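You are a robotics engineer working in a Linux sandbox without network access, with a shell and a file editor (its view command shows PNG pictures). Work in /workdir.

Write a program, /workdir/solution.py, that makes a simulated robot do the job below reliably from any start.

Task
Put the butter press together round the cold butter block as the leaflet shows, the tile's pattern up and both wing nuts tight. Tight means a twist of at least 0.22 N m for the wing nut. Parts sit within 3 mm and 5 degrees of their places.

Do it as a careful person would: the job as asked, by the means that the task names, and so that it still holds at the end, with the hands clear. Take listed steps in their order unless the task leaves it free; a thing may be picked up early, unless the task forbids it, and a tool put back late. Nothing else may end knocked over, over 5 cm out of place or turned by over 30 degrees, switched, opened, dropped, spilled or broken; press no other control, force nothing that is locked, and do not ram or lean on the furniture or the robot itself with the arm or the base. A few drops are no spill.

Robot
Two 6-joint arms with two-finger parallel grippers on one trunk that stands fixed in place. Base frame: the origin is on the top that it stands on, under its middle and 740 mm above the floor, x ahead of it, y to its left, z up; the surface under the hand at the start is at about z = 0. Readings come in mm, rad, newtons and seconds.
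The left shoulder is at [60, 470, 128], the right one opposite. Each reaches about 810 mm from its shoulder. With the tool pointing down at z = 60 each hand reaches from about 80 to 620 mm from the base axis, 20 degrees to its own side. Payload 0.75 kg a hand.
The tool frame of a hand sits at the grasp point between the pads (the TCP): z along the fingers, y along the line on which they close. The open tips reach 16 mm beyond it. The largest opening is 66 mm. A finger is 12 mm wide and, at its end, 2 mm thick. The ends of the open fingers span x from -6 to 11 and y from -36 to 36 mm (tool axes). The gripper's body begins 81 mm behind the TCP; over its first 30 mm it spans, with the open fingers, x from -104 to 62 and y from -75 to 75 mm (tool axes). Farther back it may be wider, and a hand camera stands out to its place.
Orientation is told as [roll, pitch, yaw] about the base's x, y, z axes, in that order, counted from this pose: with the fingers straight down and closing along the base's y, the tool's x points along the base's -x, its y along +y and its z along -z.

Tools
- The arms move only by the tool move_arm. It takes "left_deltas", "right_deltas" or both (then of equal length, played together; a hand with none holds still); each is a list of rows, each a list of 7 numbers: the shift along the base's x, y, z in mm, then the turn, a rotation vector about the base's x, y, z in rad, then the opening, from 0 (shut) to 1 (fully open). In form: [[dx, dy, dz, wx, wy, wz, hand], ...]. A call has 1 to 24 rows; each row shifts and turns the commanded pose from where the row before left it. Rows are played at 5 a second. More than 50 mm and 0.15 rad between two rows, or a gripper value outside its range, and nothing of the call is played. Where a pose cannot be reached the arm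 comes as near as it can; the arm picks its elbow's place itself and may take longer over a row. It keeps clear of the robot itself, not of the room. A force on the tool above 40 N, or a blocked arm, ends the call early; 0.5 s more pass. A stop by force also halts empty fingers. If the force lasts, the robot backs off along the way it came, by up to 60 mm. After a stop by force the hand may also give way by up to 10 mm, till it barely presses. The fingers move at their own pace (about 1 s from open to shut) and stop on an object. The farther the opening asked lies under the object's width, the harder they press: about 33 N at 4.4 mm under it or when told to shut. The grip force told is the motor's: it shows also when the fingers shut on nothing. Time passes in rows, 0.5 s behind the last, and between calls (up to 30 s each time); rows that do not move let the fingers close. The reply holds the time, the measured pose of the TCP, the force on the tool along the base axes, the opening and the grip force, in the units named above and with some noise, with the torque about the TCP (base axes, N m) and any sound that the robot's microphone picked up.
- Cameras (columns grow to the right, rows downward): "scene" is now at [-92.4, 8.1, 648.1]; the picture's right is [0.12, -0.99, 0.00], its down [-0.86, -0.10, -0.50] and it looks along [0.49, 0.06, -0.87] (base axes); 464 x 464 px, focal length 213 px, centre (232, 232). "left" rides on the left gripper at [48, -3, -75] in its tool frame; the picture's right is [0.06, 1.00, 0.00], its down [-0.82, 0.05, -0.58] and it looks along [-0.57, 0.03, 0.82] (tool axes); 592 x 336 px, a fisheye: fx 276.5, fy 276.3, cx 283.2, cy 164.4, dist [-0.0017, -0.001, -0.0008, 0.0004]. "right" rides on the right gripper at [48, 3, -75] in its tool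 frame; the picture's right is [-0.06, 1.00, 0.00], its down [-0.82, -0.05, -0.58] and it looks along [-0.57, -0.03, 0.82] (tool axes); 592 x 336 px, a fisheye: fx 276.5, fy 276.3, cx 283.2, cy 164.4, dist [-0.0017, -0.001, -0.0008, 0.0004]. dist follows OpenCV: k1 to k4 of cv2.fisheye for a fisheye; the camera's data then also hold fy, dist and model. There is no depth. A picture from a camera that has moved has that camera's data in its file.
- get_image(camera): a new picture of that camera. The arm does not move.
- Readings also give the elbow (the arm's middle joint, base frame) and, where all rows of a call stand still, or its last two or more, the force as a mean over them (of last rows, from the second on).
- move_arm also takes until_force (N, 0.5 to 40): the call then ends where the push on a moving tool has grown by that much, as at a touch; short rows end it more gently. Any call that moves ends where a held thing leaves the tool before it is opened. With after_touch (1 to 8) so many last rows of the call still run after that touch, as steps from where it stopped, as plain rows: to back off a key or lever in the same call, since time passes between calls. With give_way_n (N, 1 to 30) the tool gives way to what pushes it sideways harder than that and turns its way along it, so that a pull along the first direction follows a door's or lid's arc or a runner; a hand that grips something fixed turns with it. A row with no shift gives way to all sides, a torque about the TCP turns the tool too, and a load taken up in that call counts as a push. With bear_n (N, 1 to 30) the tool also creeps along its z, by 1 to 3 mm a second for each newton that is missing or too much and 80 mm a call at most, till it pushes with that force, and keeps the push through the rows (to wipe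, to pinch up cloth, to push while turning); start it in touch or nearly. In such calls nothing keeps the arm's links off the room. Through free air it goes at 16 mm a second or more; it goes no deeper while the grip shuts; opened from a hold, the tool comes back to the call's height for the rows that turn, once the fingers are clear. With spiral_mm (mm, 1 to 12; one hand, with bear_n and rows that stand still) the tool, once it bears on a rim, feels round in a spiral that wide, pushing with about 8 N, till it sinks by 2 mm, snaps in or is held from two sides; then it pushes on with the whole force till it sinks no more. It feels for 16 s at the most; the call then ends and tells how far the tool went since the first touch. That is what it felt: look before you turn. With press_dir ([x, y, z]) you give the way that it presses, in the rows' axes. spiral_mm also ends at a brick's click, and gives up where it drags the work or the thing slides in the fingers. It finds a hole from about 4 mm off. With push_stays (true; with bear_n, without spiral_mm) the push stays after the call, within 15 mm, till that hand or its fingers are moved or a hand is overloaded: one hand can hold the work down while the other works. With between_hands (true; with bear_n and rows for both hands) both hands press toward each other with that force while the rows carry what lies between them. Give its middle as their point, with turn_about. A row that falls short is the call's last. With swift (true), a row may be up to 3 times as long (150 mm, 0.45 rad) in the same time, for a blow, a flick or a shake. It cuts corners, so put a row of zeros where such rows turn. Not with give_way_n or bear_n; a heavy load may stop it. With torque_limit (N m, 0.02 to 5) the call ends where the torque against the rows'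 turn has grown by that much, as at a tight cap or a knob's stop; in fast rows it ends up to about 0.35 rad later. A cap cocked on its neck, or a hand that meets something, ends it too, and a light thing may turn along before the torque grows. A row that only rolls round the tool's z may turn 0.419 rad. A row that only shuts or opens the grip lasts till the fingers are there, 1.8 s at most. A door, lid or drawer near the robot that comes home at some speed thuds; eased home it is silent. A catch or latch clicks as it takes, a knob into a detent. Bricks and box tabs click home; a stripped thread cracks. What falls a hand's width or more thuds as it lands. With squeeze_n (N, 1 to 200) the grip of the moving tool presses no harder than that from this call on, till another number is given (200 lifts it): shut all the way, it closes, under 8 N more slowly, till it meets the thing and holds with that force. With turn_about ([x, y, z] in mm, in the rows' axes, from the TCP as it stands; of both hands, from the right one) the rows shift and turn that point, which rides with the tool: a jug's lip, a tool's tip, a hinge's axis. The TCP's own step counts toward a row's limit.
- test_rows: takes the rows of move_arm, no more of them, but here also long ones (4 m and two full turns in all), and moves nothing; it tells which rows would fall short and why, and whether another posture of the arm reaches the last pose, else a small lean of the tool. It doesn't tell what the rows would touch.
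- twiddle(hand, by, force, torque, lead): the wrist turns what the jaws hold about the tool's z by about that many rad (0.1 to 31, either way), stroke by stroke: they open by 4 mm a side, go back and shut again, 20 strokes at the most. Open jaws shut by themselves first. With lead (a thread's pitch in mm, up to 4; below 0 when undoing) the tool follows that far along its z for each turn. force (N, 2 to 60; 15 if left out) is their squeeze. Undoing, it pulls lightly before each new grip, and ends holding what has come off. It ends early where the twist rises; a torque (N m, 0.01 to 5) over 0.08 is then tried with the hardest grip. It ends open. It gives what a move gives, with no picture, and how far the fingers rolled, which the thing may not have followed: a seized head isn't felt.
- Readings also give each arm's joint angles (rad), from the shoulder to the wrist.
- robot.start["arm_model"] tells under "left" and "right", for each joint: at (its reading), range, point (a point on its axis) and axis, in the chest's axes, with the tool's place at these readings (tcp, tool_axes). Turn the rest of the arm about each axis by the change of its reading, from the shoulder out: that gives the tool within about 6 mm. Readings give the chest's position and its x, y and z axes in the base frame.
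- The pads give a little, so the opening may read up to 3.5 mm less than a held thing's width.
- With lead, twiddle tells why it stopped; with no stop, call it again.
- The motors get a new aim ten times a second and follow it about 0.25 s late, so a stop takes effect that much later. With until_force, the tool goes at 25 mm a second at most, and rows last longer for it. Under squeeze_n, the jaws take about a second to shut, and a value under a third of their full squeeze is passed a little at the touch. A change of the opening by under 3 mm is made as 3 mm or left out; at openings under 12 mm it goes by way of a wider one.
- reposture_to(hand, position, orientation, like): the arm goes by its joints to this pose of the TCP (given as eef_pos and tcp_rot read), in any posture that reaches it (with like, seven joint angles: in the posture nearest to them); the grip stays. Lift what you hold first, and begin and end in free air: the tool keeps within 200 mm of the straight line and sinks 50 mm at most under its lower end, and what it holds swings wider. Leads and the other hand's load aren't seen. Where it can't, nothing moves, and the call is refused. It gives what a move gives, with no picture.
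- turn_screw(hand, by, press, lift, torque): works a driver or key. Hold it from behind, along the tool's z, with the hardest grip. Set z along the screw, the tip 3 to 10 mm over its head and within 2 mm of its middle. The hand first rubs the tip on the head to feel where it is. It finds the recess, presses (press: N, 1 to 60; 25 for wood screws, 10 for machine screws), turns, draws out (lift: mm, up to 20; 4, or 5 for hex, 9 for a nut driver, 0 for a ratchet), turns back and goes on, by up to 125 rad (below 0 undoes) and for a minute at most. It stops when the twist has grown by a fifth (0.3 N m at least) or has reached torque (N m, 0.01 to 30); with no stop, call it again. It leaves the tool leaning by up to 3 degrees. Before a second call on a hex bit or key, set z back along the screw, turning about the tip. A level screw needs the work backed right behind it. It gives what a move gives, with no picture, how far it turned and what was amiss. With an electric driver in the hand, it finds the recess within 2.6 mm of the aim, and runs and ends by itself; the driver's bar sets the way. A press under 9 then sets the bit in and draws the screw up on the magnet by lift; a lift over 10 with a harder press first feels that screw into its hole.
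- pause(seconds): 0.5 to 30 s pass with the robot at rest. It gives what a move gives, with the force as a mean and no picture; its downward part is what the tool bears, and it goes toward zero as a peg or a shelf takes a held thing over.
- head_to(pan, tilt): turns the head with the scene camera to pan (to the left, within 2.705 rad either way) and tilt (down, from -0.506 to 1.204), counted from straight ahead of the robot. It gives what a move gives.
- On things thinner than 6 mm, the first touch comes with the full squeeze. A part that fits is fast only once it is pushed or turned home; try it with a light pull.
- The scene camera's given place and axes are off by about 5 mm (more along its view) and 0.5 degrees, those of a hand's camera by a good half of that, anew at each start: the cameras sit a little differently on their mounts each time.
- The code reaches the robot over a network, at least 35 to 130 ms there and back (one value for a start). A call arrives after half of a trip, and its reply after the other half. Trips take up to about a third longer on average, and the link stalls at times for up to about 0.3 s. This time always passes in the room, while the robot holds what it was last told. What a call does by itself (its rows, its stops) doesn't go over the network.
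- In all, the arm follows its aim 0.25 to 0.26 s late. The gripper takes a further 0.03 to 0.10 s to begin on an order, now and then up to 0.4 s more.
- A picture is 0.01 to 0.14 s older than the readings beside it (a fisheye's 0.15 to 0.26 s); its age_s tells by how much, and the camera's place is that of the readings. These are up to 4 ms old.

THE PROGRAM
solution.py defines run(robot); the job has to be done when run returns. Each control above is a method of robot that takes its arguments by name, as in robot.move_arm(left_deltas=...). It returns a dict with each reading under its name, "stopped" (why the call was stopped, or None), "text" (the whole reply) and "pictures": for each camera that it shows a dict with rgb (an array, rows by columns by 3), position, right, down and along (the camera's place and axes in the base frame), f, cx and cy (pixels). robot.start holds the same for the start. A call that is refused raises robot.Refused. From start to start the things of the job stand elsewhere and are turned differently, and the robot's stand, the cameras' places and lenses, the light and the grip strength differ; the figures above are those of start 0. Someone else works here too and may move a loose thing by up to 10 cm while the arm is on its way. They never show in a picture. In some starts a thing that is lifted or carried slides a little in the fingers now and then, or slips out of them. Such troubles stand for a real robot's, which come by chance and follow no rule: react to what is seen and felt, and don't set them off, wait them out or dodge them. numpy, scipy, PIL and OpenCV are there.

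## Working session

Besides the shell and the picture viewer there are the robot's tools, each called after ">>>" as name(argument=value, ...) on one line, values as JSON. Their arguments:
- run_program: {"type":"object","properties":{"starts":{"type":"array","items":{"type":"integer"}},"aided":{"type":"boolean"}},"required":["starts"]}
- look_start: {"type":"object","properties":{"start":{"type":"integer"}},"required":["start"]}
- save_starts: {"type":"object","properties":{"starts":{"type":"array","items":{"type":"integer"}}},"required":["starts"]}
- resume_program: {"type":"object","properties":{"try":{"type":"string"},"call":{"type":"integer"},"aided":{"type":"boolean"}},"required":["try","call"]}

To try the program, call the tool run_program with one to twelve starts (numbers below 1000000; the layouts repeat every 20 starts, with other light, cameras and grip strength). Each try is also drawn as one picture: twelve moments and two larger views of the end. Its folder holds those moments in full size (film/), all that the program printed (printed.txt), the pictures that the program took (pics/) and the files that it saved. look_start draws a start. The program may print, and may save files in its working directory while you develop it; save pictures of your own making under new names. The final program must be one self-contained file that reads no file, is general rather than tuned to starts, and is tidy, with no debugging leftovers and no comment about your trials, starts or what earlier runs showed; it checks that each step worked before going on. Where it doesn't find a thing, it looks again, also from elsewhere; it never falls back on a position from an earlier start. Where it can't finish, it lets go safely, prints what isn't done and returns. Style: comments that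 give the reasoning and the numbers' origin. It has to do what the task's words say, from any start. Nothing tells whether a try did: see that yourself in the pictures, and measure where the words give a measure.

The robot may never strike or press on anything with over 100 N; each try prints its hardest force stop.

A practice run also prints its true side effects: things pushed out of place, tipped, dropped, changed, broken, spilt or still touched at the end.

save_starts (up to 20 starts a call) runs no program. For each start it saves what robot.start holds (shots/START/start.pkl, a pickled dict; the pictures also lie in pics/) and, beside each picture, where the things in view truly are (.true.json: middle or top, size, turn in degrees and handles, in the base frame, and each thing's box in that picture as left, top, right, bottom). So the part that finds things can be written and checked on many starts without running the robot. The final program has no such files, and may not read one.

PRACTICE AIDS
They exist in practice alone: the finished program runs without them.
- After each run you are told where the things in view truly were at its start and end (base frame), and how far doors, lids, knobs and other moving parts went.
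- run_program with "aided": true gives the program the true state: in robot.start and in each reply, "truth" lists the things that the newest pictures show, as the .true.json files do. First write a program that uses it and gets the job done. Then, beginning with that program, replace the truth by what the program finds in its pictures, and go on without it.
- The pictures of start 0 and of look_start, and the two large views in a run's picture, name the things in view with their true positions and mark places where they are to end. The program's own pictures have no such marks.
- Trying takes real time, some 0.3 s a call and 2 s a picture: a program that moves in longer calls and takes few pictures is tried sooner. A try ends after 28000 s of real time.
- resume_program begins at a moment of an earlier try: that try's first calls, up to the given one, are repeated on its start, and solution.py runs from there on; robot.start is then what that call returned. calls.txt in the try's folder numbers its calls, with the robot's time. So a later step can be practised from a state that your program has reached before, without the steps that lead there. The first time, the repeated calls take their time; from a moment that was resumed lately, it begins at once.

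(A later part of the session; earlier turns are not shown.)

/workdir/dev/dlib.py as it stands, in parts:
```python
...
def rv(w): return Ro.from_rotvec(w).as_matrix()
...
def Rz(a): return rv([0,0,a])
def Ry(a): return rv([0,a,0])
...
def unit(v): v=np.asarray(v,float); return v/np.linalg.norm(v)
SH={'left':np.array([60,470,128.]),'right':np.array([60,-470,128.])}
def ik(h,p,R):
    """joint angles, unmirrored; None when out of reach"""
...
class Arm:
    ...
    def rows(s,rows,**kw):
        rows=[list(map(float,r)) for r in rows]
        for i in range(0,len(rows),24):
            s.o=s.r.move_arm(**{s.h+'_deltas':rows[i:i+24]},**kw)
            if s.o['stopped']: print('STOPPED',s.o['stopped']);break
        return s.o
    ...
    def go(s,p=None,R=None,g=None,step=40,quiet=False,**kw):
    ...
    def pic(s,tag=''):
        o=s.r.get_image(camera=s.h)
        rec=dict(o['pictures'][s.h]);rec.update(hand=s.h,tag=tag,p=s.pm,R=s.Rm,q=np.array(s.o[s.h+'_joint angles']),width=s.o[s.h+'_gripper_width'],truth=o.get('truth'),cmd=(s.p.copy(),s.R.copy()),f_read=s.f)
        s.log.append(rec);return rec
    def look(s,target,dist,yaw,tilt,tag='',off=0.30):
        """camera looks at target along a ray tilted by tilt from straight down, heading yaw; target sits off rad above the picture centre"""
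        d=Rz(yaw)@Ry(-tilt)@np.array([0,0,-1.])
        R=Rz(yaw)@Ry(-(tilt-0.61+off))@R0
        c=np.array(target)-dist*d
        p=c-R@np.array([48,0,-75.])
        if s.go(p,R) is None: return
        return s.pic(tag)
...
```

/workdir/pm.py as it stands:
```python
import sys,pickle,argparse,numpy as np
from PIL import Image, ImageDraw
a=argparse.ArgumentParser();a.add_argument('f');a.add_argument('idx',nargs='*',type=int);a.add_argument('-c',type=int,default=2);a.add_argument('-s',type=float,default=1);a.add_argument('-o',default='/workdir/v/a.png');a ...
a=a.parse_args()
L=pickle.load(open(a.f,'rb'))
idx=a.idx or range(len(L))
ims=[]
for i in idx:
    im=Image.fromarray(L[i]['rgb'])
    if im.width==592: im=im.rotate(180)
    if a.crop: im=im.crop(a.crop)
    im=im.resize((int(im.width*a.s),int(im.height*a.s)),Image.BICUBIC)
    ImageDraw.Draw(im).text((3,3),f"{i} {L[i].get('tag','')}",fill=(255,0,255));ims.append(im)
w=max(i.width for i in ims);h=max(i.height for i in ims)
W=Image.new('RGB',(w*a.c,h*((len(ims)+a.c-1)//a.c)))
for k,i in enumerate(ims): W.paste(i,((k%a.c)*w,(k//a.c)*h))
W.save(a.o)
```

View /workdir/v/a.png

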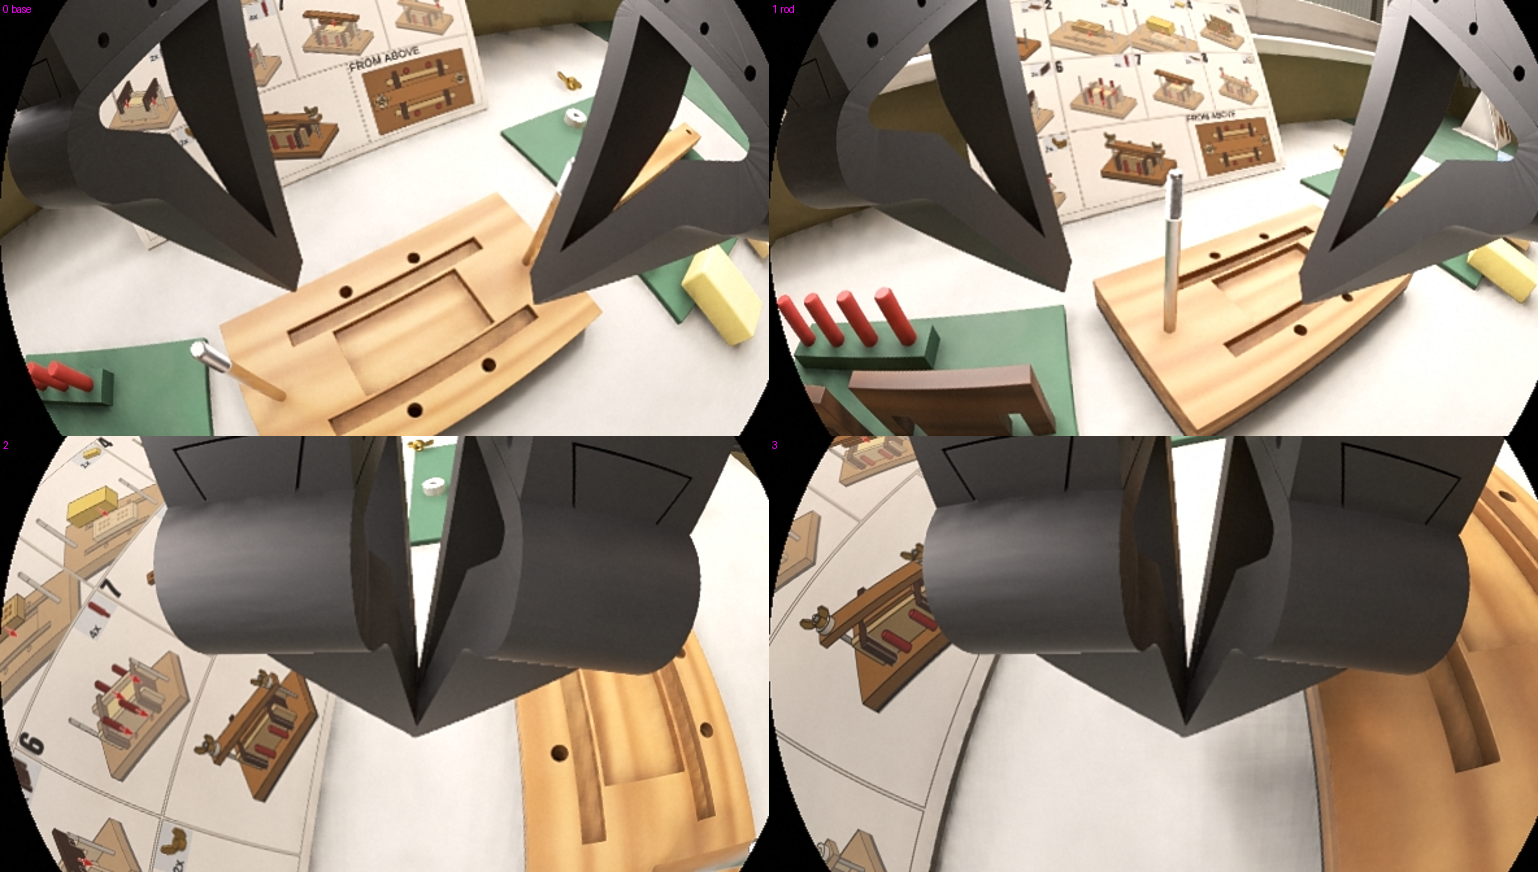

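```bash
cd /workdir; cat > dev/vis0.py <<'EOF'
import numpy as np, cv2
from dlib import *
from scipy import ndimage as ni
def T(R=None,p=None):
    M=np.eye(4)
    if R is not None: M[:3,:3]=R
    if p is not None: M[:3,3]=p
    return M
def inv(M): return T(M[:3,:3].T,-M[:3,:3].T@M[:3,3])
def tf(M,P): return np.asarray(P)@M[:3,:3].T+M[:3,3]
class Pic:
    def __init__(s,d):
        s.d=d;s.rgb=d['rgb'];s.f=np.array([d['f'],d.get('fy',d['f'])]);s.c=np.array([d['cx'],d['cy']]);s.k=d.get('dist')
        A=np.array([d['right'],d['down'],d['along']]).T
        u,_,v=np.linalg.svd(A);s.cam=T(u@v,d['position'])
        im=cv2.GaussianBlur(s.rgb.astype(np.float32),(0,0),0.7)
        s.im=im
        s.g=np.dstack([cv2.Sobel(im,-1,1,0)/8,cv2.Sobel(im,-1,0,1)/8])
    def proj(s,X):
        r=np.hypot(X[...,0],X[...,1])+1e-9
        if s.k is None: return X[...,:2]/X[...,2:]*s.f+s.c
        t=np.arctan2(r,X[...,2]);t2=t*t;k=s.k
        return X[...,:2]*(t*(1+t2*(k[0]+t2*(k[1]+t2*(k[2]+t2*k[3]))))/r)[...,None]*s.f+s.c
    def ray(s,uv):
        m=(np.asarray(uv,float)-s.c)/s.f;d=np.linalg.norm(m,axis=-1)+1e-9;t=d.copy();k=s.k
        for _ in range(3): t2=t*t;t=d/(1+t2*(k[0]+t2*(k[1]+t2*(k[2]+t2*k[3]))))
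        return np.concatenate([m*(np.sin(t)/d)[...,None],np.cos(t)[...,None]],-1)
def ortho(pic,M,x0,x1,y0,y1,z,res=0.25,axes=(0,1,2)):
    """M: object->camera"""
    X,Y=np.meshgrid(np.arange(x0,x1,res),np.arange(y1,y0,-res))
    P=np.zeros(X.shape+(3,));P[...,axes[0]]=X;P[...,axes[1]]=Y;P[...,axes[2]]=z
    uv=pic.proj(tf(M,P)).astype(np.float32)
    return cv2.remap(pic.rgb,uv[...,0],uv[...,1],cv2.INTER_CUBIC)
def pnp(pic,P,uv,M0):
    from scipy.optimize import least_squares
    f=lambda x:(pic.proj(tf(M0@T(rv(x[:3]),x[3:]),P))-uv).ravel()
    r=least_squares(f,np.zeros(6));return M0@T(rv(r.x[:3]),r.x[3:]),r.fun
EOF
cat > solution.py <<'EOF'
import sys; sys.path.insert(0,'/workdir/dev')
from dlib import *
def run(robot):
    log=[]
    L=Arm(robot,'left',log);R=Arm(robot,'right',log)
    L.go([330,250,260],[0,0,-0.5],quiet=True)
    B=np.array([305,109,22])
    import io,contextlib
    with contextlib.redirect_stdout(io.StringIO()):
      for yaw in (-1.8,-1.2,-0.6,-0.2,0.3):
        for dist,tilt,off in ((270,0.25,0.33),(260,0.6,0.25),(340,0.35,0.3)):
            L.look(B,dist,yaw,tilt,'base',off)
      L.go([300,300,230],[0,0,-1])
      L.look(B,230,-1.8,1.0,'baselow',0.15)
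      L.look(B+[0,0,30],250,-1.8,1.25,'baselow',0.1)
      L.go([300,350,230],[0,0,-1])
      L.look((247,432,40),210,-0.25,0.6,'long',0.3)
      L.look((247,432,40),210,-0.25,0.3,'long',0.3)
      L.look((247,432,40),210,-0.9,0.6,'long',0.3)
      L.look((356,308,36),190,-0.25,0.7,'short',0.3)
      L.look((356,308,36),190,-0.8,0.7,'short',0.3)
      L.look((356,308,36),190,-0.25,0.3,'short',0.3)
      L.look((444,393,50),190,-0.25,0.7,'peg',0.3)
      L.look((444,393,50),190,-0.9,0.4,'peg',0.3)
      L.go([300,400,260],[0,0,0])
      for yaw in (0,0.6,1.3):
        for tilt in (0.3,0.8):
          R.look((370,-222,23),240,yaw,tilt,'bar')
    pickle.dump(log,open('out.pkl','wb'))
    print([(i,r['tag']) for i,r in enumerate(log)])
EOF
```

```text
(no output)
```

>>> run_program(starts=[4])

```text
start 4: the program ran to its end; ended at 54 s after 66 calls; force stops 0; side effects: none; picture: runs/006_start4/film.png
truly, at the start (base frame, mm): butter press base middle [305.0, 109.0, 68.0], turned 167.0 degrees; pattern tile middle [182.0, -279.0, 14.0], turned -155.0 degrees; cold butter block middle [213.0, -187.0, 23.0], turned -171.0 degrees; long side board middle [247.0, 432.0, 40.0], turned -104.0 degrees; short end board middle [375.0, 433.0, 36.0], turned -104.0 degrees; spacer collar middle [455.0, -85.0, 11.0], turned -21.0 degrees; long side board middle [304.0, 418.0, 40.0], turned -104.0 degrees; short end board middle [356.0, 308.0, 36.0], turned -104.0 degrees; spacer collar middle [449.0, -359.0, 11.0], turned -93.0 degrees; red peg middle [457.0, 445.0, 39.0], turned 76.0 degrees; red peg middle [448.0, 410.0, 39.0], turned 76.0 degrees; red peg middle [439.0, 376.0, 39.0], turned 76.0 degrees; red peg middle [431.0, 341.0, 39.0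], turned 76.0 degrees; plunger bar middle [370.0, -222.0, 23.0], turned -90.0 degrees; wing nut middle [523.0, -237.0, 9.0], turned 3.0 degrees; wing nut middle [474.0, -307.0, 17.0], turned 127.0 degrees
truly, at the end (base frame, mm): butter press base middle [305.0, 109.0, 68.0], turned 167.0 degrees; pattern tile middle [182.0, -279.0, 14.0], turned -155.0 degrees; cold butter block middle [213.0, -187.0, 23.0], turned -171.0 degrees; long side board middle [247.0, 432.0, 40.0], turned -104.0 degrees; short end board middle [375.0, 433.0, 36.0], turned -104.0 degrees; spacer collar middle [455.0, -85.0, 11.0], turned -21.0 degrees; long side board middle [304.0, 418.0, 40.0], turned -104.0 degrees; short end board middle [356.0, 308.0, 36.0], turned -104.0 degrees; spacer collar middle [449.0, -359.0, 11.0], turned -93.0 degrees; red peg middle [457.0, 445.0, 39.0], turned 76.0 degrees; red peg middle [448.0, 410.0, 39.0], turned 76.0 degrees; red peg middle [439.0, 376.0, 39.0], turned 76.0 degrees; red peg middle [431.0, 341.0, 39.0], turned 76.0 degrees; plunger bar middle [370.0, -222.0, 23.0], turned -90.0 degrees; wing nut middle [523.0, -237.0, 9.0], turned 3.0 degrees; wing nut middle [474.0, -307.0, 17.0], turned 127.0 degrees
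[(0, 'base'), (1, 'base'), (2, 'base'), (3, 'base'), (4, 'base'), (5, 'base'), (6, 'base'), (7, 'base'), (8, 'base'), (9, 'base'), (10, 'base'), (11, 'base'), (12, 'base'), (13, 'base'), (14, 'base'), (15, 'baselow'), (16, 'baselow'), (17, 'long'), (18, 'long'), (19, 'long'), (20, 'short'), (21, 'short'), (22, 'short'), (23, 'peg'), (24, 'peg'), (25, 'bar'), (26, 'bar'), (27, 'bar'), (28, 'bar'), (29, 'bar'), (30, 'bar')]
```

```bash
cd /workdir; cat > dev/t1.py <<'EOF'
import sys; sys.path.insert(0,'/workdir/dev')
from vis0 import *
L=pickle.load(open('/workdir/runs/006_start4/out.pkl','rb'))
B=T(Rz(np.radians(167)),[305,109,0])
ims=[]
for i in (0,2,5,8,11,14):
    p=Pic(L[i]);M=inv(p.cam)@B
    im=ortho(p,M,-160,160,-100,100,22,0.6)
    for x in (-125,125): cv2.line(im,(int((x+160)/.6),0),(int((x+160)/.6),400),(0,0,255),1)
    for y in (-68,68): cv2.line(im,(0,int((100-y)/.6)),(600,int((100-y)/.6)),(0,0,255),1)
    ims.append(im)
W=np.vstack([np.hstack(ims[:3]),np.hstack(ims[3:])])
cv2.imwrite('/workdir/v/a.png',W[...,::-1])
EOF
python3 dev/t1.py; python3 pm.py runs/006_start4/out.pkl 15 16 -c 2 -s 2 --crop 90 60 520 336 -o v/b.png
```

```text
(no output)
```

View /workdir/v/a.png

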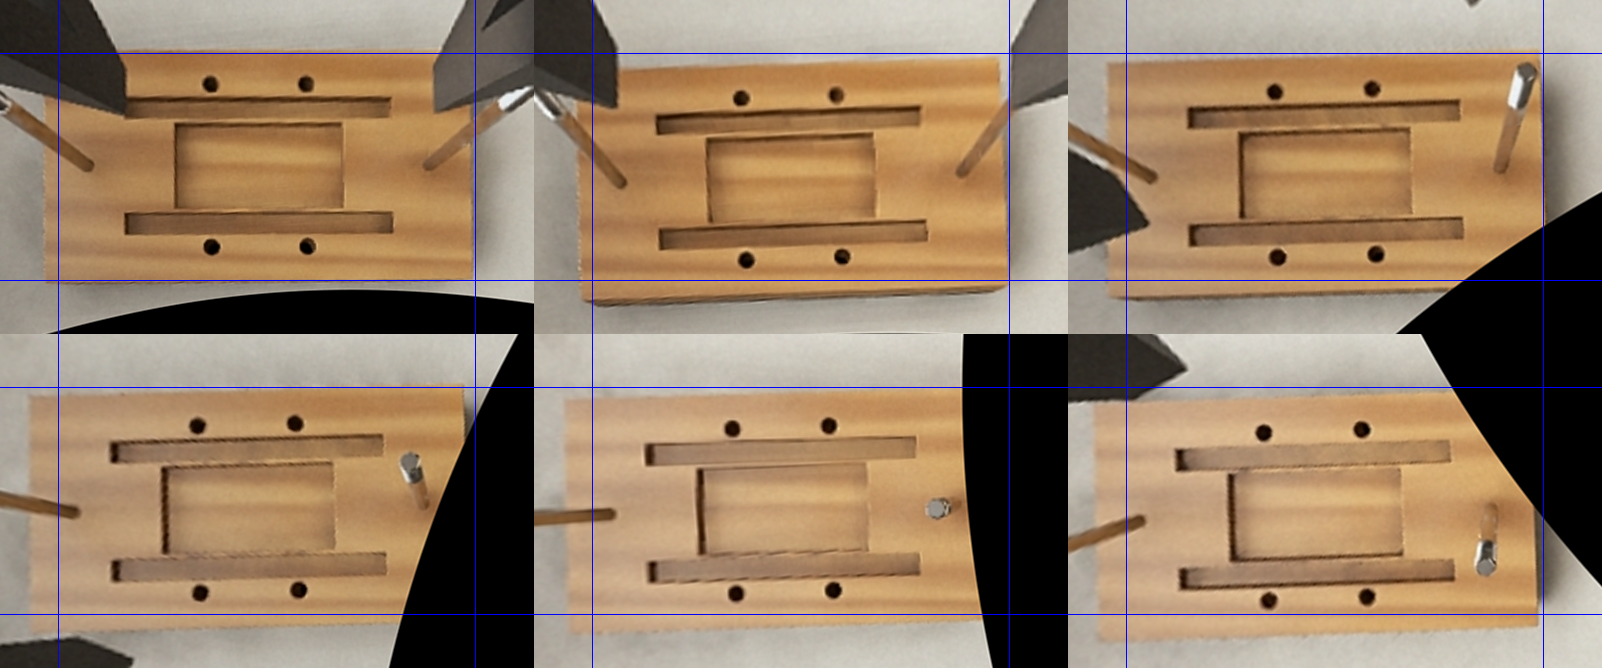

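View /workdir/v/b.png

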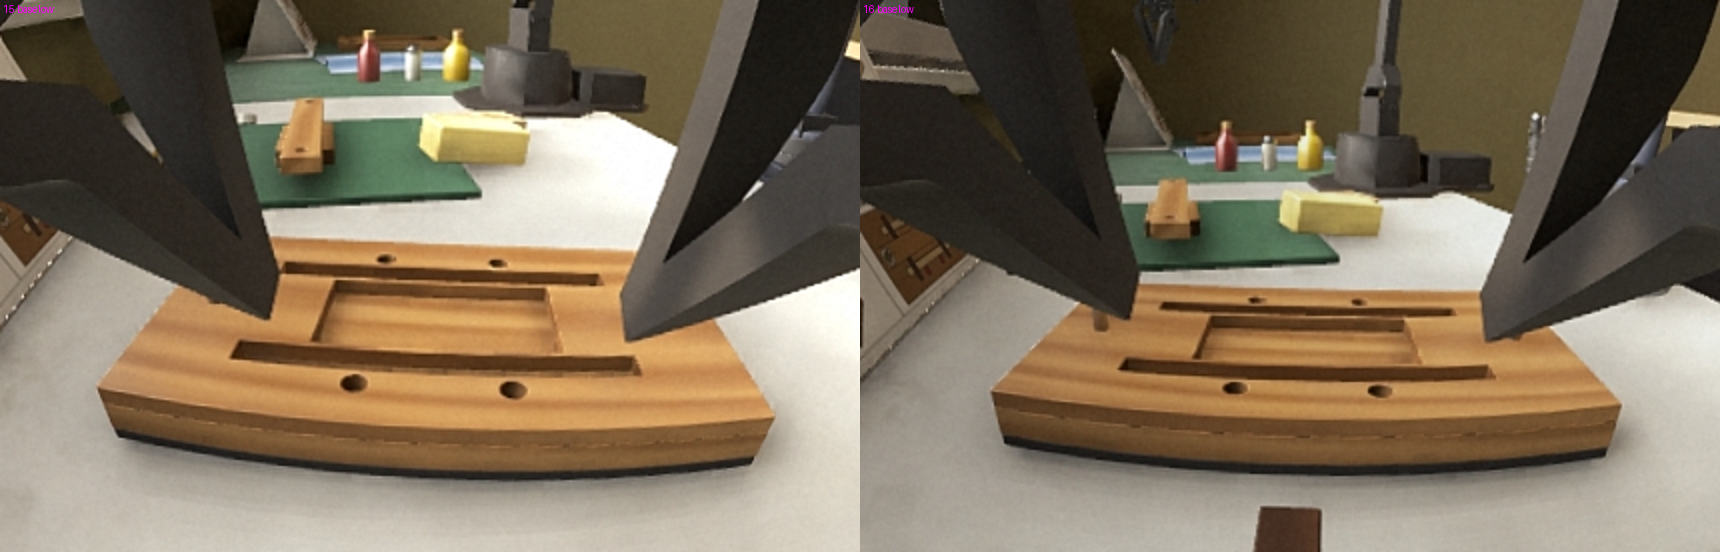

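```bash
cd /workdir; cat > dev/fit0.py <<'EOF'
from vis0 import *
from scipy.optimize import least_squares
class Shape:
    def __init__(s): s.P=[];s.D=[];s.boxes=[];s.tubes=[];s.rods=[]
    def line(s,a,b,n):
        a=np.array(a,float);b=np.array(b,float)
        t=(np.arange(n)+.5)/n
        s.P.append(a+t[:,None]*(b-a));s.D.append(np.tile(unit(b-a),(n,1)))
    def rect(s,x0,x1,y0,y1,z,nx,ny):
        for y in (y0,y1): s.line((x0,y,z),(x1,y,z),nx)
        for x in (x0,x1): s.line((x,y0,z),(x,y1,z),ny)
    def ring(s,x,y,z,r,n=16):
        a=np.arange(n)*2*np.pi/n
        s.P.append(np.c_[x+r*np.cos(a),y+r*np.sin(a),np.full(n,z)]);s.D.append(np.c_[-np.sin(a),np.cos(a),0*a])
    def solid(s,x0,x1,y0,y1,z0,z1): s.boxes.append([[x0,y0,z0],[x1,y1,z1]])
    def box(s,x0,x1,y0,y1,z0,z1,nx,ny,nz):
        s.solid(x0,x1,y0,y1,z0,z1)
        for z in (z0,z1): s.rect(x0,x1,y0,y1,z,nx,ny)
        for x in (x0,x1):
            for y in (y0,y1): s.line((x,y,z0),(x,y,z1),nz)
    def tube(s,x,y,r,z0,z1,n): s.tubes.append((x,y,r,z0,z1));s.rods.append((x,y,r,z0,z1,n))
    def edges(s,eye):
        P=list(s.P);D=list(s.D)
        for x,y,r,z0,z1,n in s.rods:
            if n==0: continue
            a=np.arctan2(eye[1]-y,eye[0]-x);b=np.arccos(min(1,r/np.hypot(eye[0]-x,eye[1]-y)))
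            z=z0+(z1-z0)*(np.arange(n)+.5)/n
            for t in (a+b,a-b): P.append(np.c_[np.full(n,x+r*np.cos(t)),np.full(n,y+r*np.sin(t)),z]);D.append(np.tile([0,0,1.],(n,1)))
        return np.vstack(P),np.vstack(D)
    def hides(s,P,eye,e=0.15):
        d=eye-P;d=np.where(np.abs(d)<1e-9,1e-9,d);h=np.zeros(len(P),bool)
        for lo,hi in s.boxes:
            a=(np.array(lo)+e-P)/d;b=(np.array(hi)-e-P)/d
            h|=np.maximum(np.minimum(a,b).max(1),0)<np.minimum(np.maximum(a,b).min(1),1)
        for x,y,r,z0,z1 in s.tubes:
            q=P[:,:2]-[x,y];A=(d[:,:2]**2).sum(1);B=(q*d[:,:2]).sum(1);C=(q*q).sum(1)-(r-e)**2
            disc=B*B-A*C;sq=np.sqrt(np.maximum(disc,0))
            a=(z0+e-P[:,2])/d[:,2];b=(z1-e-P[:,2])/d[:,2]
            h|=(disc>0)&(np.maximum(np.maximum((-B-sq)/A,np.minimum(a,b)),0)<np.minimum(np.minimum((-B+sq)/A,np.maximum(a,b)),1))
        return h
def fingermask(p):
    m=np.zeros((336,592),np.uint8)
    for poly in ([(0,120),(190,100),(215,105),(215,150),(165,336),(0,336)],[(592,120),(385,95),(350,95),(350,150),(420,336),(592,336)]): cv2.fillPoly(m,[np.array(poly)],1)
    return m>0
def match(pic,M,P,D,r,sig):
    X=tf(M,P);u=pic.proj(X);t=pic.proj(X+D@M[:3,:3].T*.1)-u;t/=np.linalg.norm(t,axis=1)[:,None]+1e-12;n=np.c_[-t[:,1],t[:,0]]
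    s=np.arange(-r,r+.01,.5)
    G=0
    for o in (-1,0,1):
        q=(u[:,None]+s[None,:,None]*n[:,None]+o*t[:,None]).astype(np.float32)
        gx=cv2.remap(pic.g[...,:3].copy(),q[...,0],q[...,1],cv2.INTER_CUBIC);gy=cv2.remap(pic.g[...,3:].copy(),q[...,0],q[...,1],cv2.INTER_CUBIC)
        G=G+(gx*n[:,0,None,None]+gy*n[:,1,None,None])/3
    g=np.linalg.norm(G,axis=2)
    pk=(g[:,1:-1]>g[:,:-2])&(g[:,1:-1]>=g[:,2:])
    sc=pk*(g[:,1:-1]/(g[:,1:-1]+10))*np.exp(-.5*(s[1:-1]/sig)**2)
    j=sc.argmax(1)+1;i=np.arange(len(P))
    a,b,c=g[i,j-1],g[i,j],g[i,j+1]
    off=s[j]+.25*(a-c)/np.minimum(a-2*b+c,-1e-6)*(sc.max(1)>0)
    w=(sc.max(1)>0)*b*b/(b*b+25)
    return u+off[:,None]*n,n,w
def seen(pic,M,sh,mask):
    eye=inv(M)[:3,3];P,D=sh.edges(eye);u=pic.proj(tf(M,P))
    ok=~sh.hides(P,eye)&(u[:,0]>3)&(u[:,0]<588)&(u[:,1]>3)&(u[:,1]<332)
    ui=np.clip(u.round().astype(int),0,[591,335]);ok&=~mask[ui[:,1],ui[:,0]]
    return P,D,ok
def fit(pic,M,sh,sched=((12,6),(8,4),(6,3),(4,2),(3,1.5),(3,1)),prior=(.1,30)):
    mask=fingermask(pic)
    for r,sig in sched:
      for _ in range(2):
        P,D,ok=seen(pic,M,sh,mask);P=P[ok];D=D[ok]
        q,n,w=match(pic,M,P,D,r,sig)
        f=lambda x:np.r_[((pic.proj(tf(M@T(rv(x[:3]),x[3:]),P))-q)*n).sum(1)*np.sqrt(w),x[:3]/prior[0]*sig,x[3:]/prior[1]*sig]
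        x=least_squares(f,np.zeros(6),loss='cauchy',f_scale=sig/2,max_nfev=6).x;M=M@T(rv(x[:3]),x[3:])
    e=f(x)[:-6]/np.sqrt(w+1e-9)
    return M,np.mean(w*np.exp(-.5*(e/.7)**2))
def search(pic,M,sh,rng=24,yaws=(-.06,-.03,0,.03,.06),step=3):
    mask=fingermask(pic);P,D,ok=seen(pic,M,sh,mask);P=P[ok];D=D[ok]
    g=cv2.GaussianBlur(pic.g,(0,0),1.0);best=[]
    X=tf(M,P);u=pic.proj(X);t=pic.proj(X+D@M[:3,:3].T*.1)-u;t/=np.linalg.norm(t,axis=1)[:,None]+1e-12;n=np.c_[-t[:,1],t[:,0]]
    xs=np.arange(-rng,rng+.1,step);S=np.array([(x,y,0) for x in xs for y in xs])
    for a in yaws:
        q=pic.proj(tf(M,(P@Rz(a).T)[None]+S[:,None])).astype(np.float32)
        v=np.linalg.norm(cv2.remap(g[...,:3].copy(),q[...,0],q[...,1],1)*n[:,0,None]+cv2.remap(g[...,3:].copy(),q[...,0],q[...,1],1)*n[:,1,None],axis=2)
        v=(v/(v+8)).mean(1)
        best+=[(v[k],a,S[k]) for k in np.argsort(-v)[:2]]
    best.sort(key=lambda b:-b[0])
    return max((fit(pic,M@T(Rz(a),s),sh,sched=((6,3),(4,2),(3,1.5),(3,1))) for v,a,s in best[:4]),key=lambda r:r[1])
def draw(pic,M,sh,s=3,crop=None):
    P,D,ok=seen(pic,M,sh,fingermask(pic));u=pic.proj(tf(M,P[ok]))
    im=cv2.resize(pic.rgb,None,fx=s,fy=s,interpolation=cv2.INTER_CUBIC)
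    for a in u: cv2.circle(im,tuple(((a+.5)*s-.5).round().astype(int)),1,(0,0,255),-1)
    c=((u.min(0)+u.max(0))/2*s).astype(int);w,h=crop or (800,500)
    im=cv2.copyMakeBorder(im,h,h,w,w,0)[c[1]+h//2:c[1]+h//2+h,c[0]+w//2:c[0]+w//2+w]
    return im[::-1,::-1]
def bundle(pics,Ms,make,par,free,intr=False,rounds=4):
    par=dict(par);Ms=list(Ms);k=np.zeros(3)
    for it in range(rounds):
        sh=make(par);obs=[]
        for p,M in zip(pics,Ms):
            P,D,ok=seen(p,M,sh,fingermask(p));q,n,w=match(p,M,P[ok],D[ok],4,2 if it<rounds/2 else 1);obs.append((ok,q,n,np.sqrt(w),inv(M)[:3,3]))
        def f(x):
            pp=dict(par);pp.update(zip(free,x[:len(free)]));sh=make(pp);r=[];k=x[len(free):len(free)+3]
            for i,(p,M,(ok,q,n,w,eye)) in enumerate(zip(pics,Ms,obs)):
                y=x[len(free)+3+6*i:][:6];u=p.proj(tf(M@T(rv(y[:3]),y[3:]),sh.edges(eye)[0][ok]))
                if intr: u=(u-p.c)*(1+k[0]/100)+p.c+k[1:]
                r.append(((u-q)*n).sum(1)*w)
            return np.concatenate(r+[k*.01])
        x0=np.r_[[par[a] for a in free],k,np.zeros(6*len(pics))]
        r=least_squares(f,x0,loss='cauchy',f_scale=.5,max_nfev=6,x_scale='jac');x=r.x
        par.update(zip(free,x[:len(free)]));k=x[len(free):len(free)+3]
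        Ms=[M@T(rv(x[len(free)+3+6*i:][:3]),x[len(free)+3+6*i:][3:6]) for i,M in enumerate(Ms)]
        print({a:round(float(par[a]),2) for a in free},k,'mad',np.median(np.abs(r.fun)).round(3))
    return par,Ms
def tile(ims,c):
    while len(ims)%c: ims=ims+[ims[0]*0]
    cv2.imwrite('/workdir/v/a.png',np.vstack([np.hstack(ims[i:i+c]) for i in range(0,len(ims),c)])[...,::-1])
EOF
cat > dev/t2.py <<'EOF'
import sys; sys.path.insert(0,'/workdir/dev')
from fit0 import *
L=pickle.load(open('/workdir/runs/006_start4/out.pkl','rb'))
def make(p):
    s=Shape();H=p['H']
    s.solid(-125,125,-68,68,0,H);s.rect(-125,125,-p['W'],p['W'],H,50,28);s.rect(-124.5,124.5,-67.5,67.5,p['pad'],30,20)
    s.rect(-p['a'],p['a'],-p['b'],p['b'],H,20,12)
    for g in (1,-1):
        s.rect(-p['sl'],p['sl'],g*p['y0'],g*p['y1'],H,30,3)
        for k in (1,-1): s.ring(k*p['hx'],g*p['hy'],H,p['hr'])
        s.tube(g*p['rx'],0,p['rr'],H,p['rz'],25);s.ring(g*p['rx'],0,p['rz'],p['rr'],12)
    return s
par=dict(H=26,W=68,pad=3,a=49.7,b=25.7,sl=78.7,y0=28.5,y1=41.5,hx=28.5,hy=48,hr=5.2,rx=101,rr=4,rz=136)
B=T(Rz(np.radians(167)),[305,109,0]);pics=[];Ms=[]
for i in range(17):
    p=Pic(L[i]);M,sc=search(p,inv(p.cam)@B,make(par));pics.append(p);Ms.append(M)
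par,Ms=bundle(pics,Ms,make,par,[k for k in par if k!='H'],intr=False)
bundle(pics,Ms,make,par,[k for k in par if k!='H'],intr=True,rounds=2)
for p,M in zip(pics,Ms):
    C=B@inv(M);E=C@inv(p.cam);tcp=tf(E,p.d['p'])
    print('cam err',C[:3,3]-p.cam[:3,3],'tcp err',tcp-p.d['p'],'rot',np.degrees(lg(E[:3,:3])),'tool',np.degrees(p.d['R'].T@lg(E[:3,:3])),p.d['q'])
tile([draw(pics[i],Ms[i],make(par),2.5,(800,450)) for i in (0,4,10,15)],2)
pickle.dump((par,Ms),open('/workdir/v/base.pkl','wb'))
EOF
time python3 dev/t2.py
```

```text
{'W': 68.13, 'pad': 3.0, 'a': 49.69, 'b': 25.69, 'sl': 78.72, 'y0': 28.15, 'y1': 41.06, 'hx': 28.26, 'hy': 48.06, 'hr': 4.68, 'rx': 100.98, 'rr': 3.96, 'rz': 135.92} [ 0. -0.  0.] mad 0.233
{'W': 68.0, 'pad': 45955.27, 'a': 49.53, 'b': 25.46, 'sl': 78.53, 'y0': 27.57, 'y1': 40.73, 'hx': 28.04, 'hy': 47.86, 'hr': 4.52, 'rx': 100.49, 'rr': 3.86, 'rz': 133.01} [-0.  0. -0.] mad 0.169
{'W': 68.0, 'pad': -368599.96, 'a': 49.52, 'b': 25.34, 'sl': 78.52, 'y0': 27.56, 'y1': 40.74, 'hx': 28.04, 'hy': 47.86, 'hr': 4.53, 'rx': 100.51, 'rr': 3.85, 'rz': 132.48} [-0.  0. -0.] mad 0.161
{'W': 68.02, 'pad': 3686143.68, 'a': 49.52, 'b': 25.32, 'sl': 78.51, 'y0': 27.57, 'y1': 40.75, 'hx': 28.04, 'hy': 47.88, 'hr': 4.53, 'rx': 100.55, 'rr': 3.84, 'rz': 132.23} [-0.  0. -0.] mad 0.161
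{'W': 68.05, 'pad': -110584350.87, 'a': 49.54, 'b': 25.41, 'sl': 78.53, 'y0': 27.53, 'y1': 40.77, 'hx': 28.05, 'hy': 47.9, 'hr': 4.53, 'rx': 100.64, 'rr': 3.84, 'rz': 132.29} [ 0.24 -2.55  0.31] mad 0.163
{'W': 68.1, 'pad': 1548180912.69, 'a': 49.52, 'b': 25.39, 'sl': 78.53, 'y0': 27.58, 'y1': 40.47, 'hx': 28.06, 'hy': 47.79, 'hr': 4.28, 'rx': 100.69, 'rr': 3.61, 'rz': 132.73} [  0.44 -13.16   1.02] mad 0.374
cam err [ 0.79  5.24 -3.2 ] tcp err [-0.99  3.93 -2.19] rot [-1.04  1.11 -0.4 ] tool [ 0.84 -1.24  0.46] [ 0.93  0.23  0.    1.35 -0.01  1.6  -0.86]
cam err [ 3.25  0.31 -2.09] tcp err [ 1.88 -0.36 -1.09] rot [-0.91  0.   -1.25] tool [ 0.09 -0.85  1.29] [ 0.7   0.04  0.    1.74  0.23  1.29 -1.15]
cam err [ 0.45  1.41 -6.3 ] tcp err [-2.2  -0.3  -4.64] rot [-1.7   0.71 -1.97] tool [ 0.4  -1.77  2.  ] [ 0.82  0.12  0.    1.29  0.05  1.73 -0.97]
cam err [3.89 5.75 0.81] tcp err [0.03 3.06 1.49] rot [-1.3   1.04 -3.32] tool [ 1.34 -0.82  3.37] [ 0.96  0.21  0.    1.36  0.    1.6  -0.25]
cam err [ 4.32 -7.03  3.68] tcp err [ 1.66 -6.69  2.35] rot [ 0.9   0.98 -1.55] tool [0.92 1.21 1.37] [ 0.88 -0.11  0.    1.9   0.09  1.15 -0.36]
cam err [ -0.51   4.56 -13.05] tcp err [ -2.04   1.66 -11.55] rot [-1.88  0.19 -1.55] tool [ 0.92 -1.66  1.53] [ 0.92  0.02  0.    1.43  0.02  1.66 -0.28]
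cam err [-0.04  8.71  0.08] tcp err [-2.68  4.97 -0.02] rot [-1.33  1.02 -2.99] tool [1.55 0.08 3.06] [0.98 0.21 0.   1.38 0.01 1.59 0.38]
cam err [ 5.38 -3.49  4.13] tcp err [ 2.04 -3.68  1.5 ] rot [ 0.58  2.53 -0.92] tool [1.14 2.4  0.69] [ 1.11 -0.09  0.    1.89 -0.12  1.16  0.54]
cam err [ -5.6    7.14 -13.18] tcp err [ -6.24   3.94 -12.36] rot [-1.66 -0.04 -1.46] tool [ 1.39 -0.99  1.4 ] [ 1.05  0.04  0.    1.39 -0.02  1.68  0.44]
cam err [-5.31 10.2   3.01] tcp err [-6.91  5.98  2.5 ] rot [-1.33  0.89 -3.18] tool [1.4  0.54 3.23] [1.   0.23 0.   1.34 0.01 1.6  0.79]
cam err [5.57 0.35 3.64] tcp err [ 1.8  -0.46  0.14] rot [-0.04  3.3  -0.71] tool [0.87 3.21 0.56] [ 1.23  0.02  0.    1.76 -0.21  1.26  1.08]
cam err [-2.89  5.27 -5.39] tcp err [-4.08  2.68 -5.92] rot [-0.82  0.74 -1.77] tool [1.03 0.54 1.74] [ 1.12  0.11  0.    1.3  -0.04  1.71  0.91]
cam err [-5.04  5.48  0.6 ] tcp err [-5.56  1.88 -0.4 ] rot [-1.42  0.84 -2.29] tool [1.08 1.18 2.33] [1.02 0.25 0.   1.32 0.02 1.59 1.3 ]
cam err [-7.37 -0.29 -4.35] tcp err [-7.27 -0.34 -4.27] rot [ 0.48  0.11 -0.55] tool [-0.35 -0.05  0.65] [ 1.28  0.23  0.    1.49 -0.24  1.46  1.6 ]
cam err [ -7.75   4.33 -10.05] tcp err [ -7.39   1.72 -10.45] rot [-0.68  0.22 -2.06] tool [0.71 0.38 2.03] [ 1.15  0.24  0.    1.14 -0.06  1.77  1.44]
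cam err [0.72 1.96 3.18] tcp err [1.34 1.87 3.1 ] rot [-0.21 -1.26 -0.18] tool [-1.    0.09  0.81] [ 0.47  0.02  0.    2.05  0.63  1.04 -1.65]
cam err [ 3.4  -3.58 -0.38] tcp err [ 3.38 -3.32 -1.26] rot [ 0.16 -2.1  -0.61] tool [-1.08  0.66  1.79] [ 0.26  0.04  0.    2.11  0.83  1.15 -1.96]
real	0m21.966s
user	0m27.:00s
sys	0m0.428s
```

View /workdir/v/a.png

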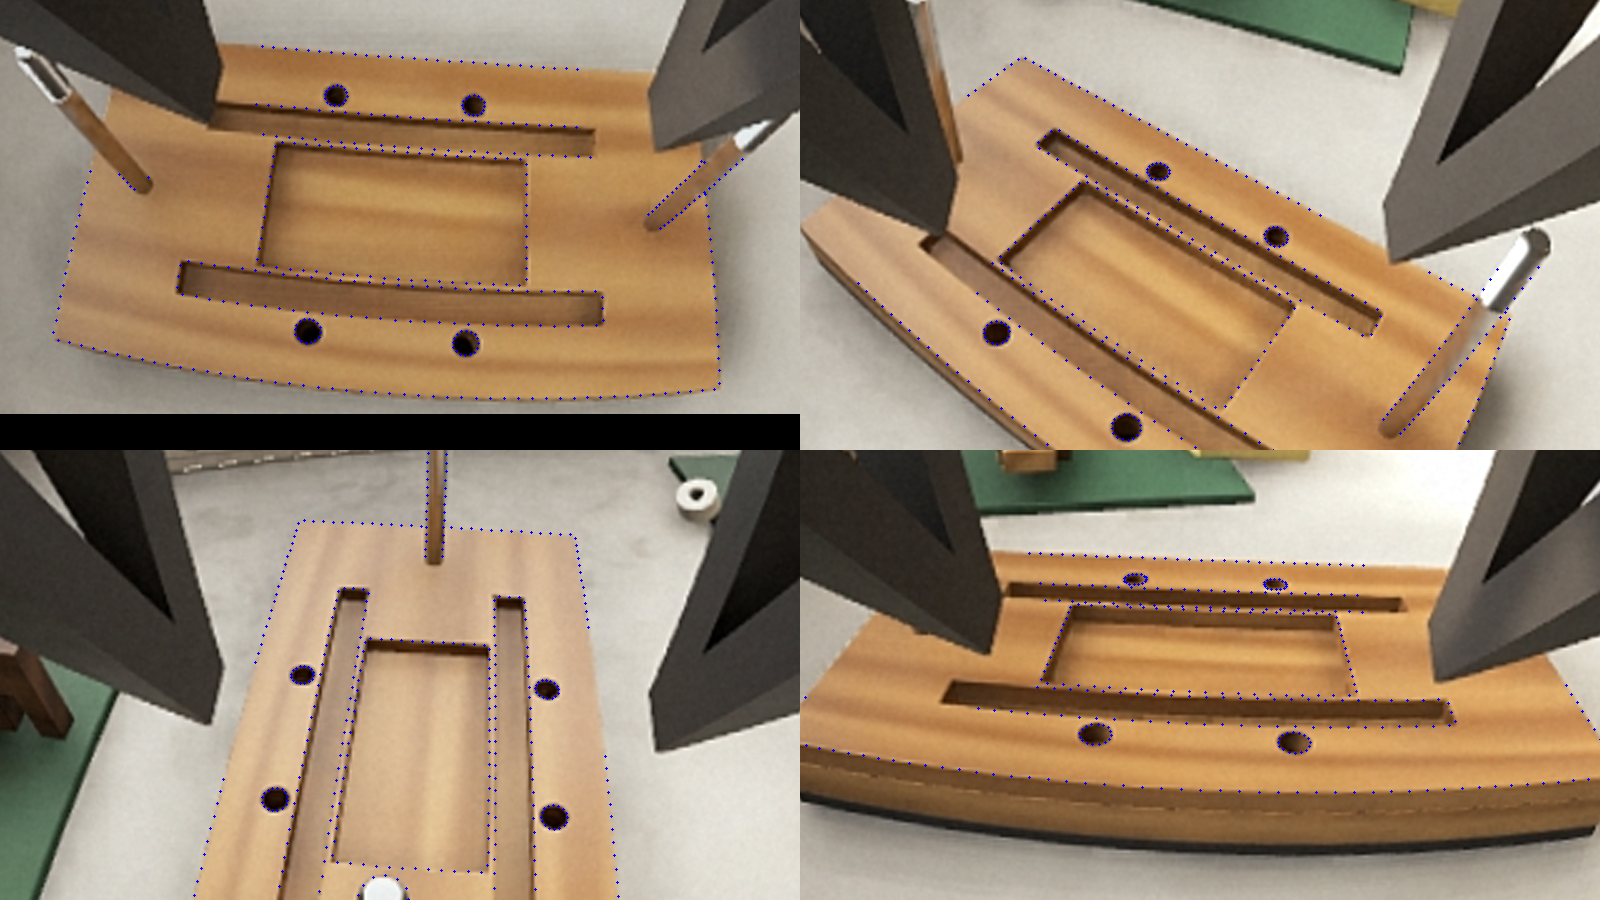

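```bash
cd /workdir; cat > dev/t3.py <<'EOF'
import sys; sys.path.insert(0,'/workdir/dev')
from fit0 import *
L=pickle.load(open('/workdir/runs/006_start4/out.pkl','rb'))
L2=pickle.load(open('/workdir/runs/003_start2/out.pkl','rb'))
def prism(s,pts,t,ns):
    for (a,b,n) in zip(pts,pts[1:]+pts[:1],ns):
        for y in (-t,t): s.line((a[0],y,a[1]),(b[0],y,b[1]),n)
        s.line((a[0],-t,a[1]),(a[0],t,a[1]),4)
def mk(Lh,H,up):
  def make(p):
    s=Shape();a,b,d,t,H_=p['a'],p['b'],p['d'],p['t'],p['H']
    f=(lambda z:z) if up else (lambda z:H_-z)
    pts=[(-Lh,0),(Lh,0),(Lh,H_),(b,H_),(b,H_-d),(a,H_-d),(a,H_),(-a,H_),(-a,H_-d),(-b,H_-d),(-b,H_),(-Lh,H_)]
    prism(s,[(x,f(z)) for x,z in pts],t,[30,14,4,8,4,8,20,8,4,8,4,14])
    for x0,x1,z in ((-Lh,Lh,H_-d),(-Lh,-b,H_),(-a,a,H_),(b,Lh,H_)): s.solid(x0,x1,-t,t,*sorted((f(0),f(z))))
    return s
  return make
def bar(p):
    s=Shape();s.box(-118,118,-p['w'],p['w'],p['z'],p['H'],40,8,4);s.box(-p['a'],p['a'],-p['b'],p['b'],0,p['z'],20,12,4)
    for g in (1,-1): s.ring(g*p['hx'],0,p['H'],p['hr'])
    return s
ims=[]
for make,par,data in [
  (mk(78,64,1),dict(a=50,b=63,d=28,t=6,H=64),[(L[i],(247,432,-104)) for i in (17,18,19)]+[(L2[15],(256,409,-96))]),
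  (mk(54,56,0),dict(a=27.5,b=40.5,d=28,t=6,H=56),[(L[i],(356,308,-104)) for i in (20,21,22)]+[(L2[i],(381,301,-96)) for i in (13,14)]),
  (bar,dict(w=15,z=14,H=30,a=49,b=26.5,hx=100,hr=4.7),[(L[i],(370,-222,-90)) for i in range(25,31)]+[(L2[i],(370,-222,-90)) for i in (6,7,8)])]:
    pics=[];Ms=[]
    for d,(x,y,a) in data:
        p=Pic(d);M,sc=search(p,inv(p.cam)@T(Rz(np.radians(a)),[x,y,8]),make(par));pics.append(p);Ms.append(M);print(round(sc,2),end=' ')
    par,Ms=bundle(pics,Ms,make,par,list(par))
    ims+=[draw(pics[i],Ms[i],make(par),2,(560,340)) for i in (0,1,-1)]
tile(ims,3)
EOF
time python3 dev/t3.py
```

```text
0.84 0.83 0.85 0.9 {'a': 49.46, 'b': 62.5, 'd': 27.91, 't': 5.94, 'H': 63.87} [-0.  0.  0.] mad 0.107
{'a': 49.46, 'b': 62.5, 'd': 27.92, 't': 5.94, 'H': 63.85} [-0. -0. -0.] mad 0.104
{'a': 49.46, 'b': 62.51, 'd': 27.92, 't': 5.94, 'H': 63.82} [ 0. -0.  0.] mad 0.104
{'a': 49.46, 'b': 62.51, 'd': 27.92, 't': 5.94, 'H': 63.83} [0. 0. 0.] mad 0.106
0.75 0.74 0.79 0.75 0.78 {'a': 27.55, 'b': 40.81, 'd': 28.51, 't': 5.78, 'H': 56.01} [-0. -0. -0.] mad 0.125
{'a': 27.55, 'b': 40.82, 'd': 28.55, 't': 5.74, 'H': 56.04} [-0.  0. -0.] mad 0.116
{'a': 27.55, 'b': 40.82, 'd': 28.52, 't': 5.74, 'H': 56.0} [ 0. -0. -0.] mad 0.115
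{'a': 27.55, 'b': 40.82, 'd': 28.53, 't': 5.74, 'H': 56.0} [ 0. -0. -0.] mad 0.115
0.64 0.7 0.67 0.35 0.67 0.63 0.69 0.7 0.67 {'w': 15.94, 'z': 14.98, 'H': 29.15, 'a': 48.12, 'b': 26.38, 'hx': 100.03, 'hr': 4.71} [-0. -0. -0.] mad 0.17
{'w': 15.98, 'z': 14.93, 'H': 28.92, 'a': 47.93, 'b': 26.39, 'hx': 99.98, 'hr': 4.72} [0. 0. 0.] mad 0.153
{'w': 15.98, 'z': 14.88, 'H': 28.87, 'a': 47.88, 'b': 26.39, 'hx': 99.97, 'hr': 4.72} [ 0. -0.  0.] mad 0.16
{'w': 15.98, 'z': 14.88, 'H': 28.87, 'a': 47.87, 'b': 26.39, 'hx': 99.96, 'hr': 4.72} [ 0. -0. -0.] mad 0.159
real	0m9.155s
user	0m11.574s
sys	0m0.160s
```

View /workdir/v/a.png

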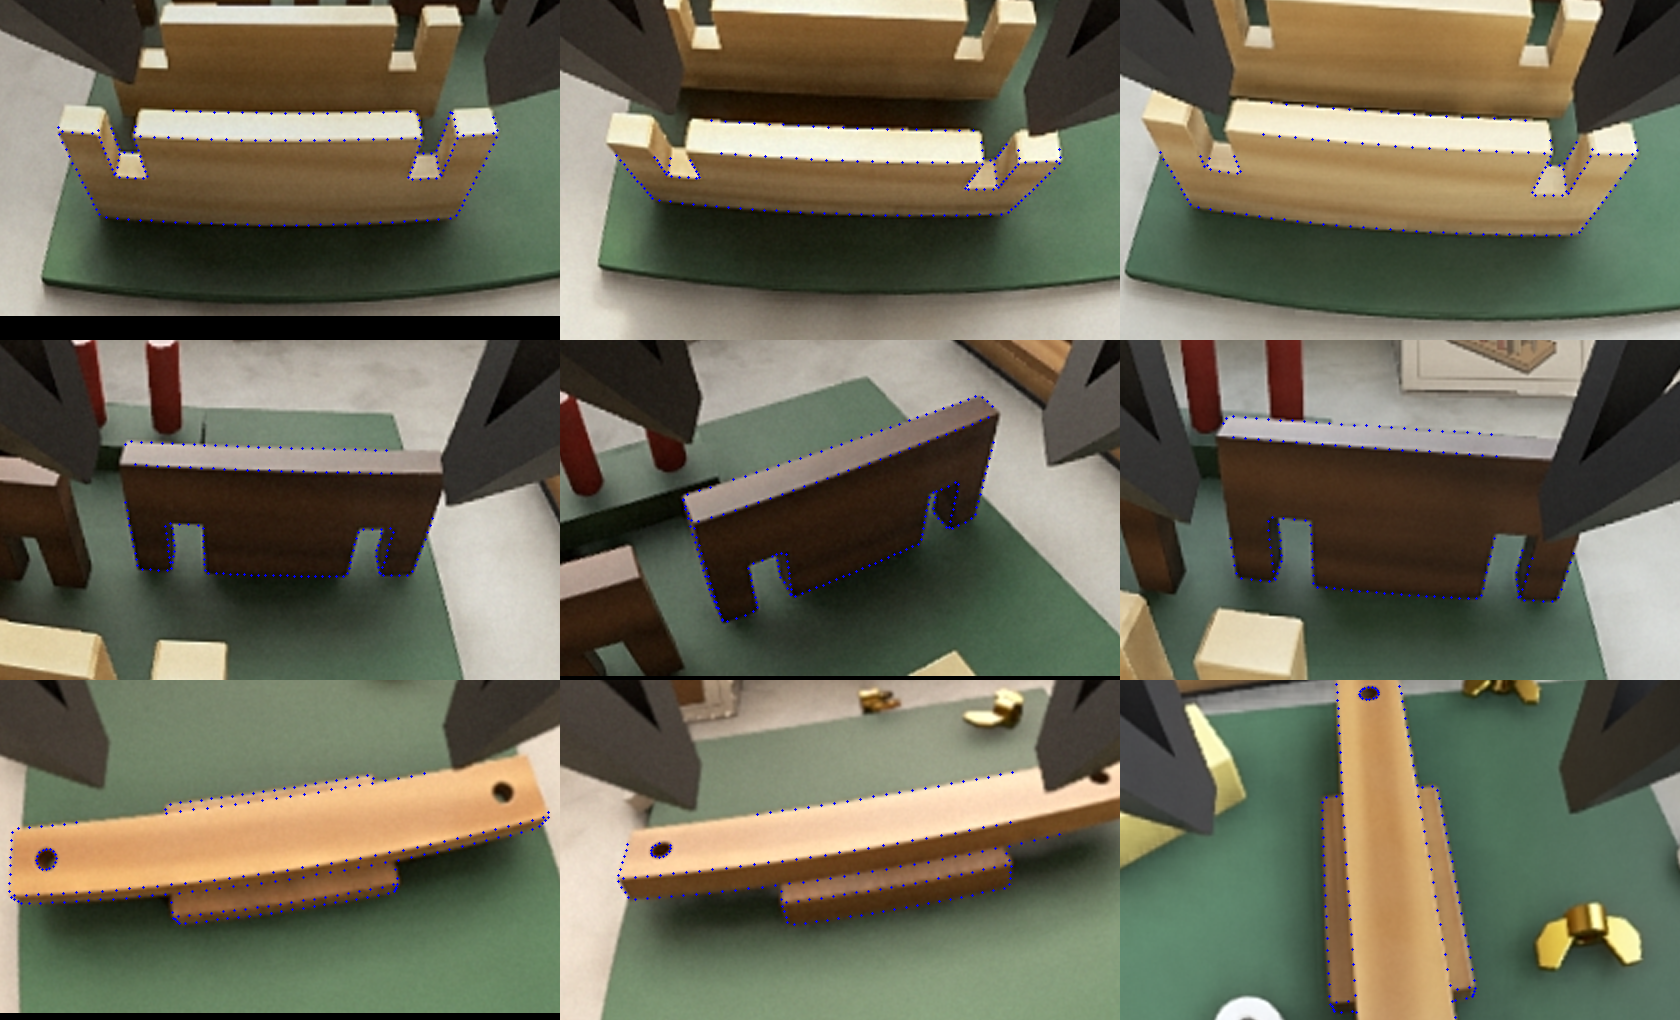

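```bash
cd /workdir; cat >> dev/dlib.py <<'EOF'
def fk(h,q):
    a=q[1]+0.196;b=q[2]-0.196
    U=Rz(q[0])@Ry(a);F=U@Ry(b);R=F@Rz(q[3])@Ry(q[4])@Rz(q[5])
    return SH[h]+305.9*U[:,2]+300*F[:,2]+200*R[:,2],R
EOF
cat > solution.py <<'EOF'
import sys; sys.path.insert(0,'/workdir/dev')
from dlib import *
def run(robot):
    log=[]
    L=Arm(robot,'left',log);R=Arm(robot,'right',log)
    L.go([330,250,260],[0,0,-0.5],quiet=True)
    L.go([305,135,170],[0,0,-1.6])
    q0=ik('left',L.p,L.R)
    for j in range(6):
        st=[.005,.007,.007,.01,.01,.012][j]
        for k in [8,-8]+list(range(-6,9,2))+list(range(6,-9,-2))+[0]:
            q=q0.copy();q[j]+=k*st
            L.go(*fk('left',q),quiet=True);L.pic(f'j{j}')
    L.go([300,300,260],[0,0,0])
    L.go([130,150,120],[0,0,-1.2])
    for g in (1,.8,.6,.4,.2,0):
        L.go(g=g,quiet=True);L.rows([[0,0,0,0,0,0,g]]*3);L.pic('finger');print(L.o['left_gripper_width'],L.o['left_grip_force'])
    pickle.dump(log,open('out.pkl','wb'))
EOF
```

```text
(no output)
```

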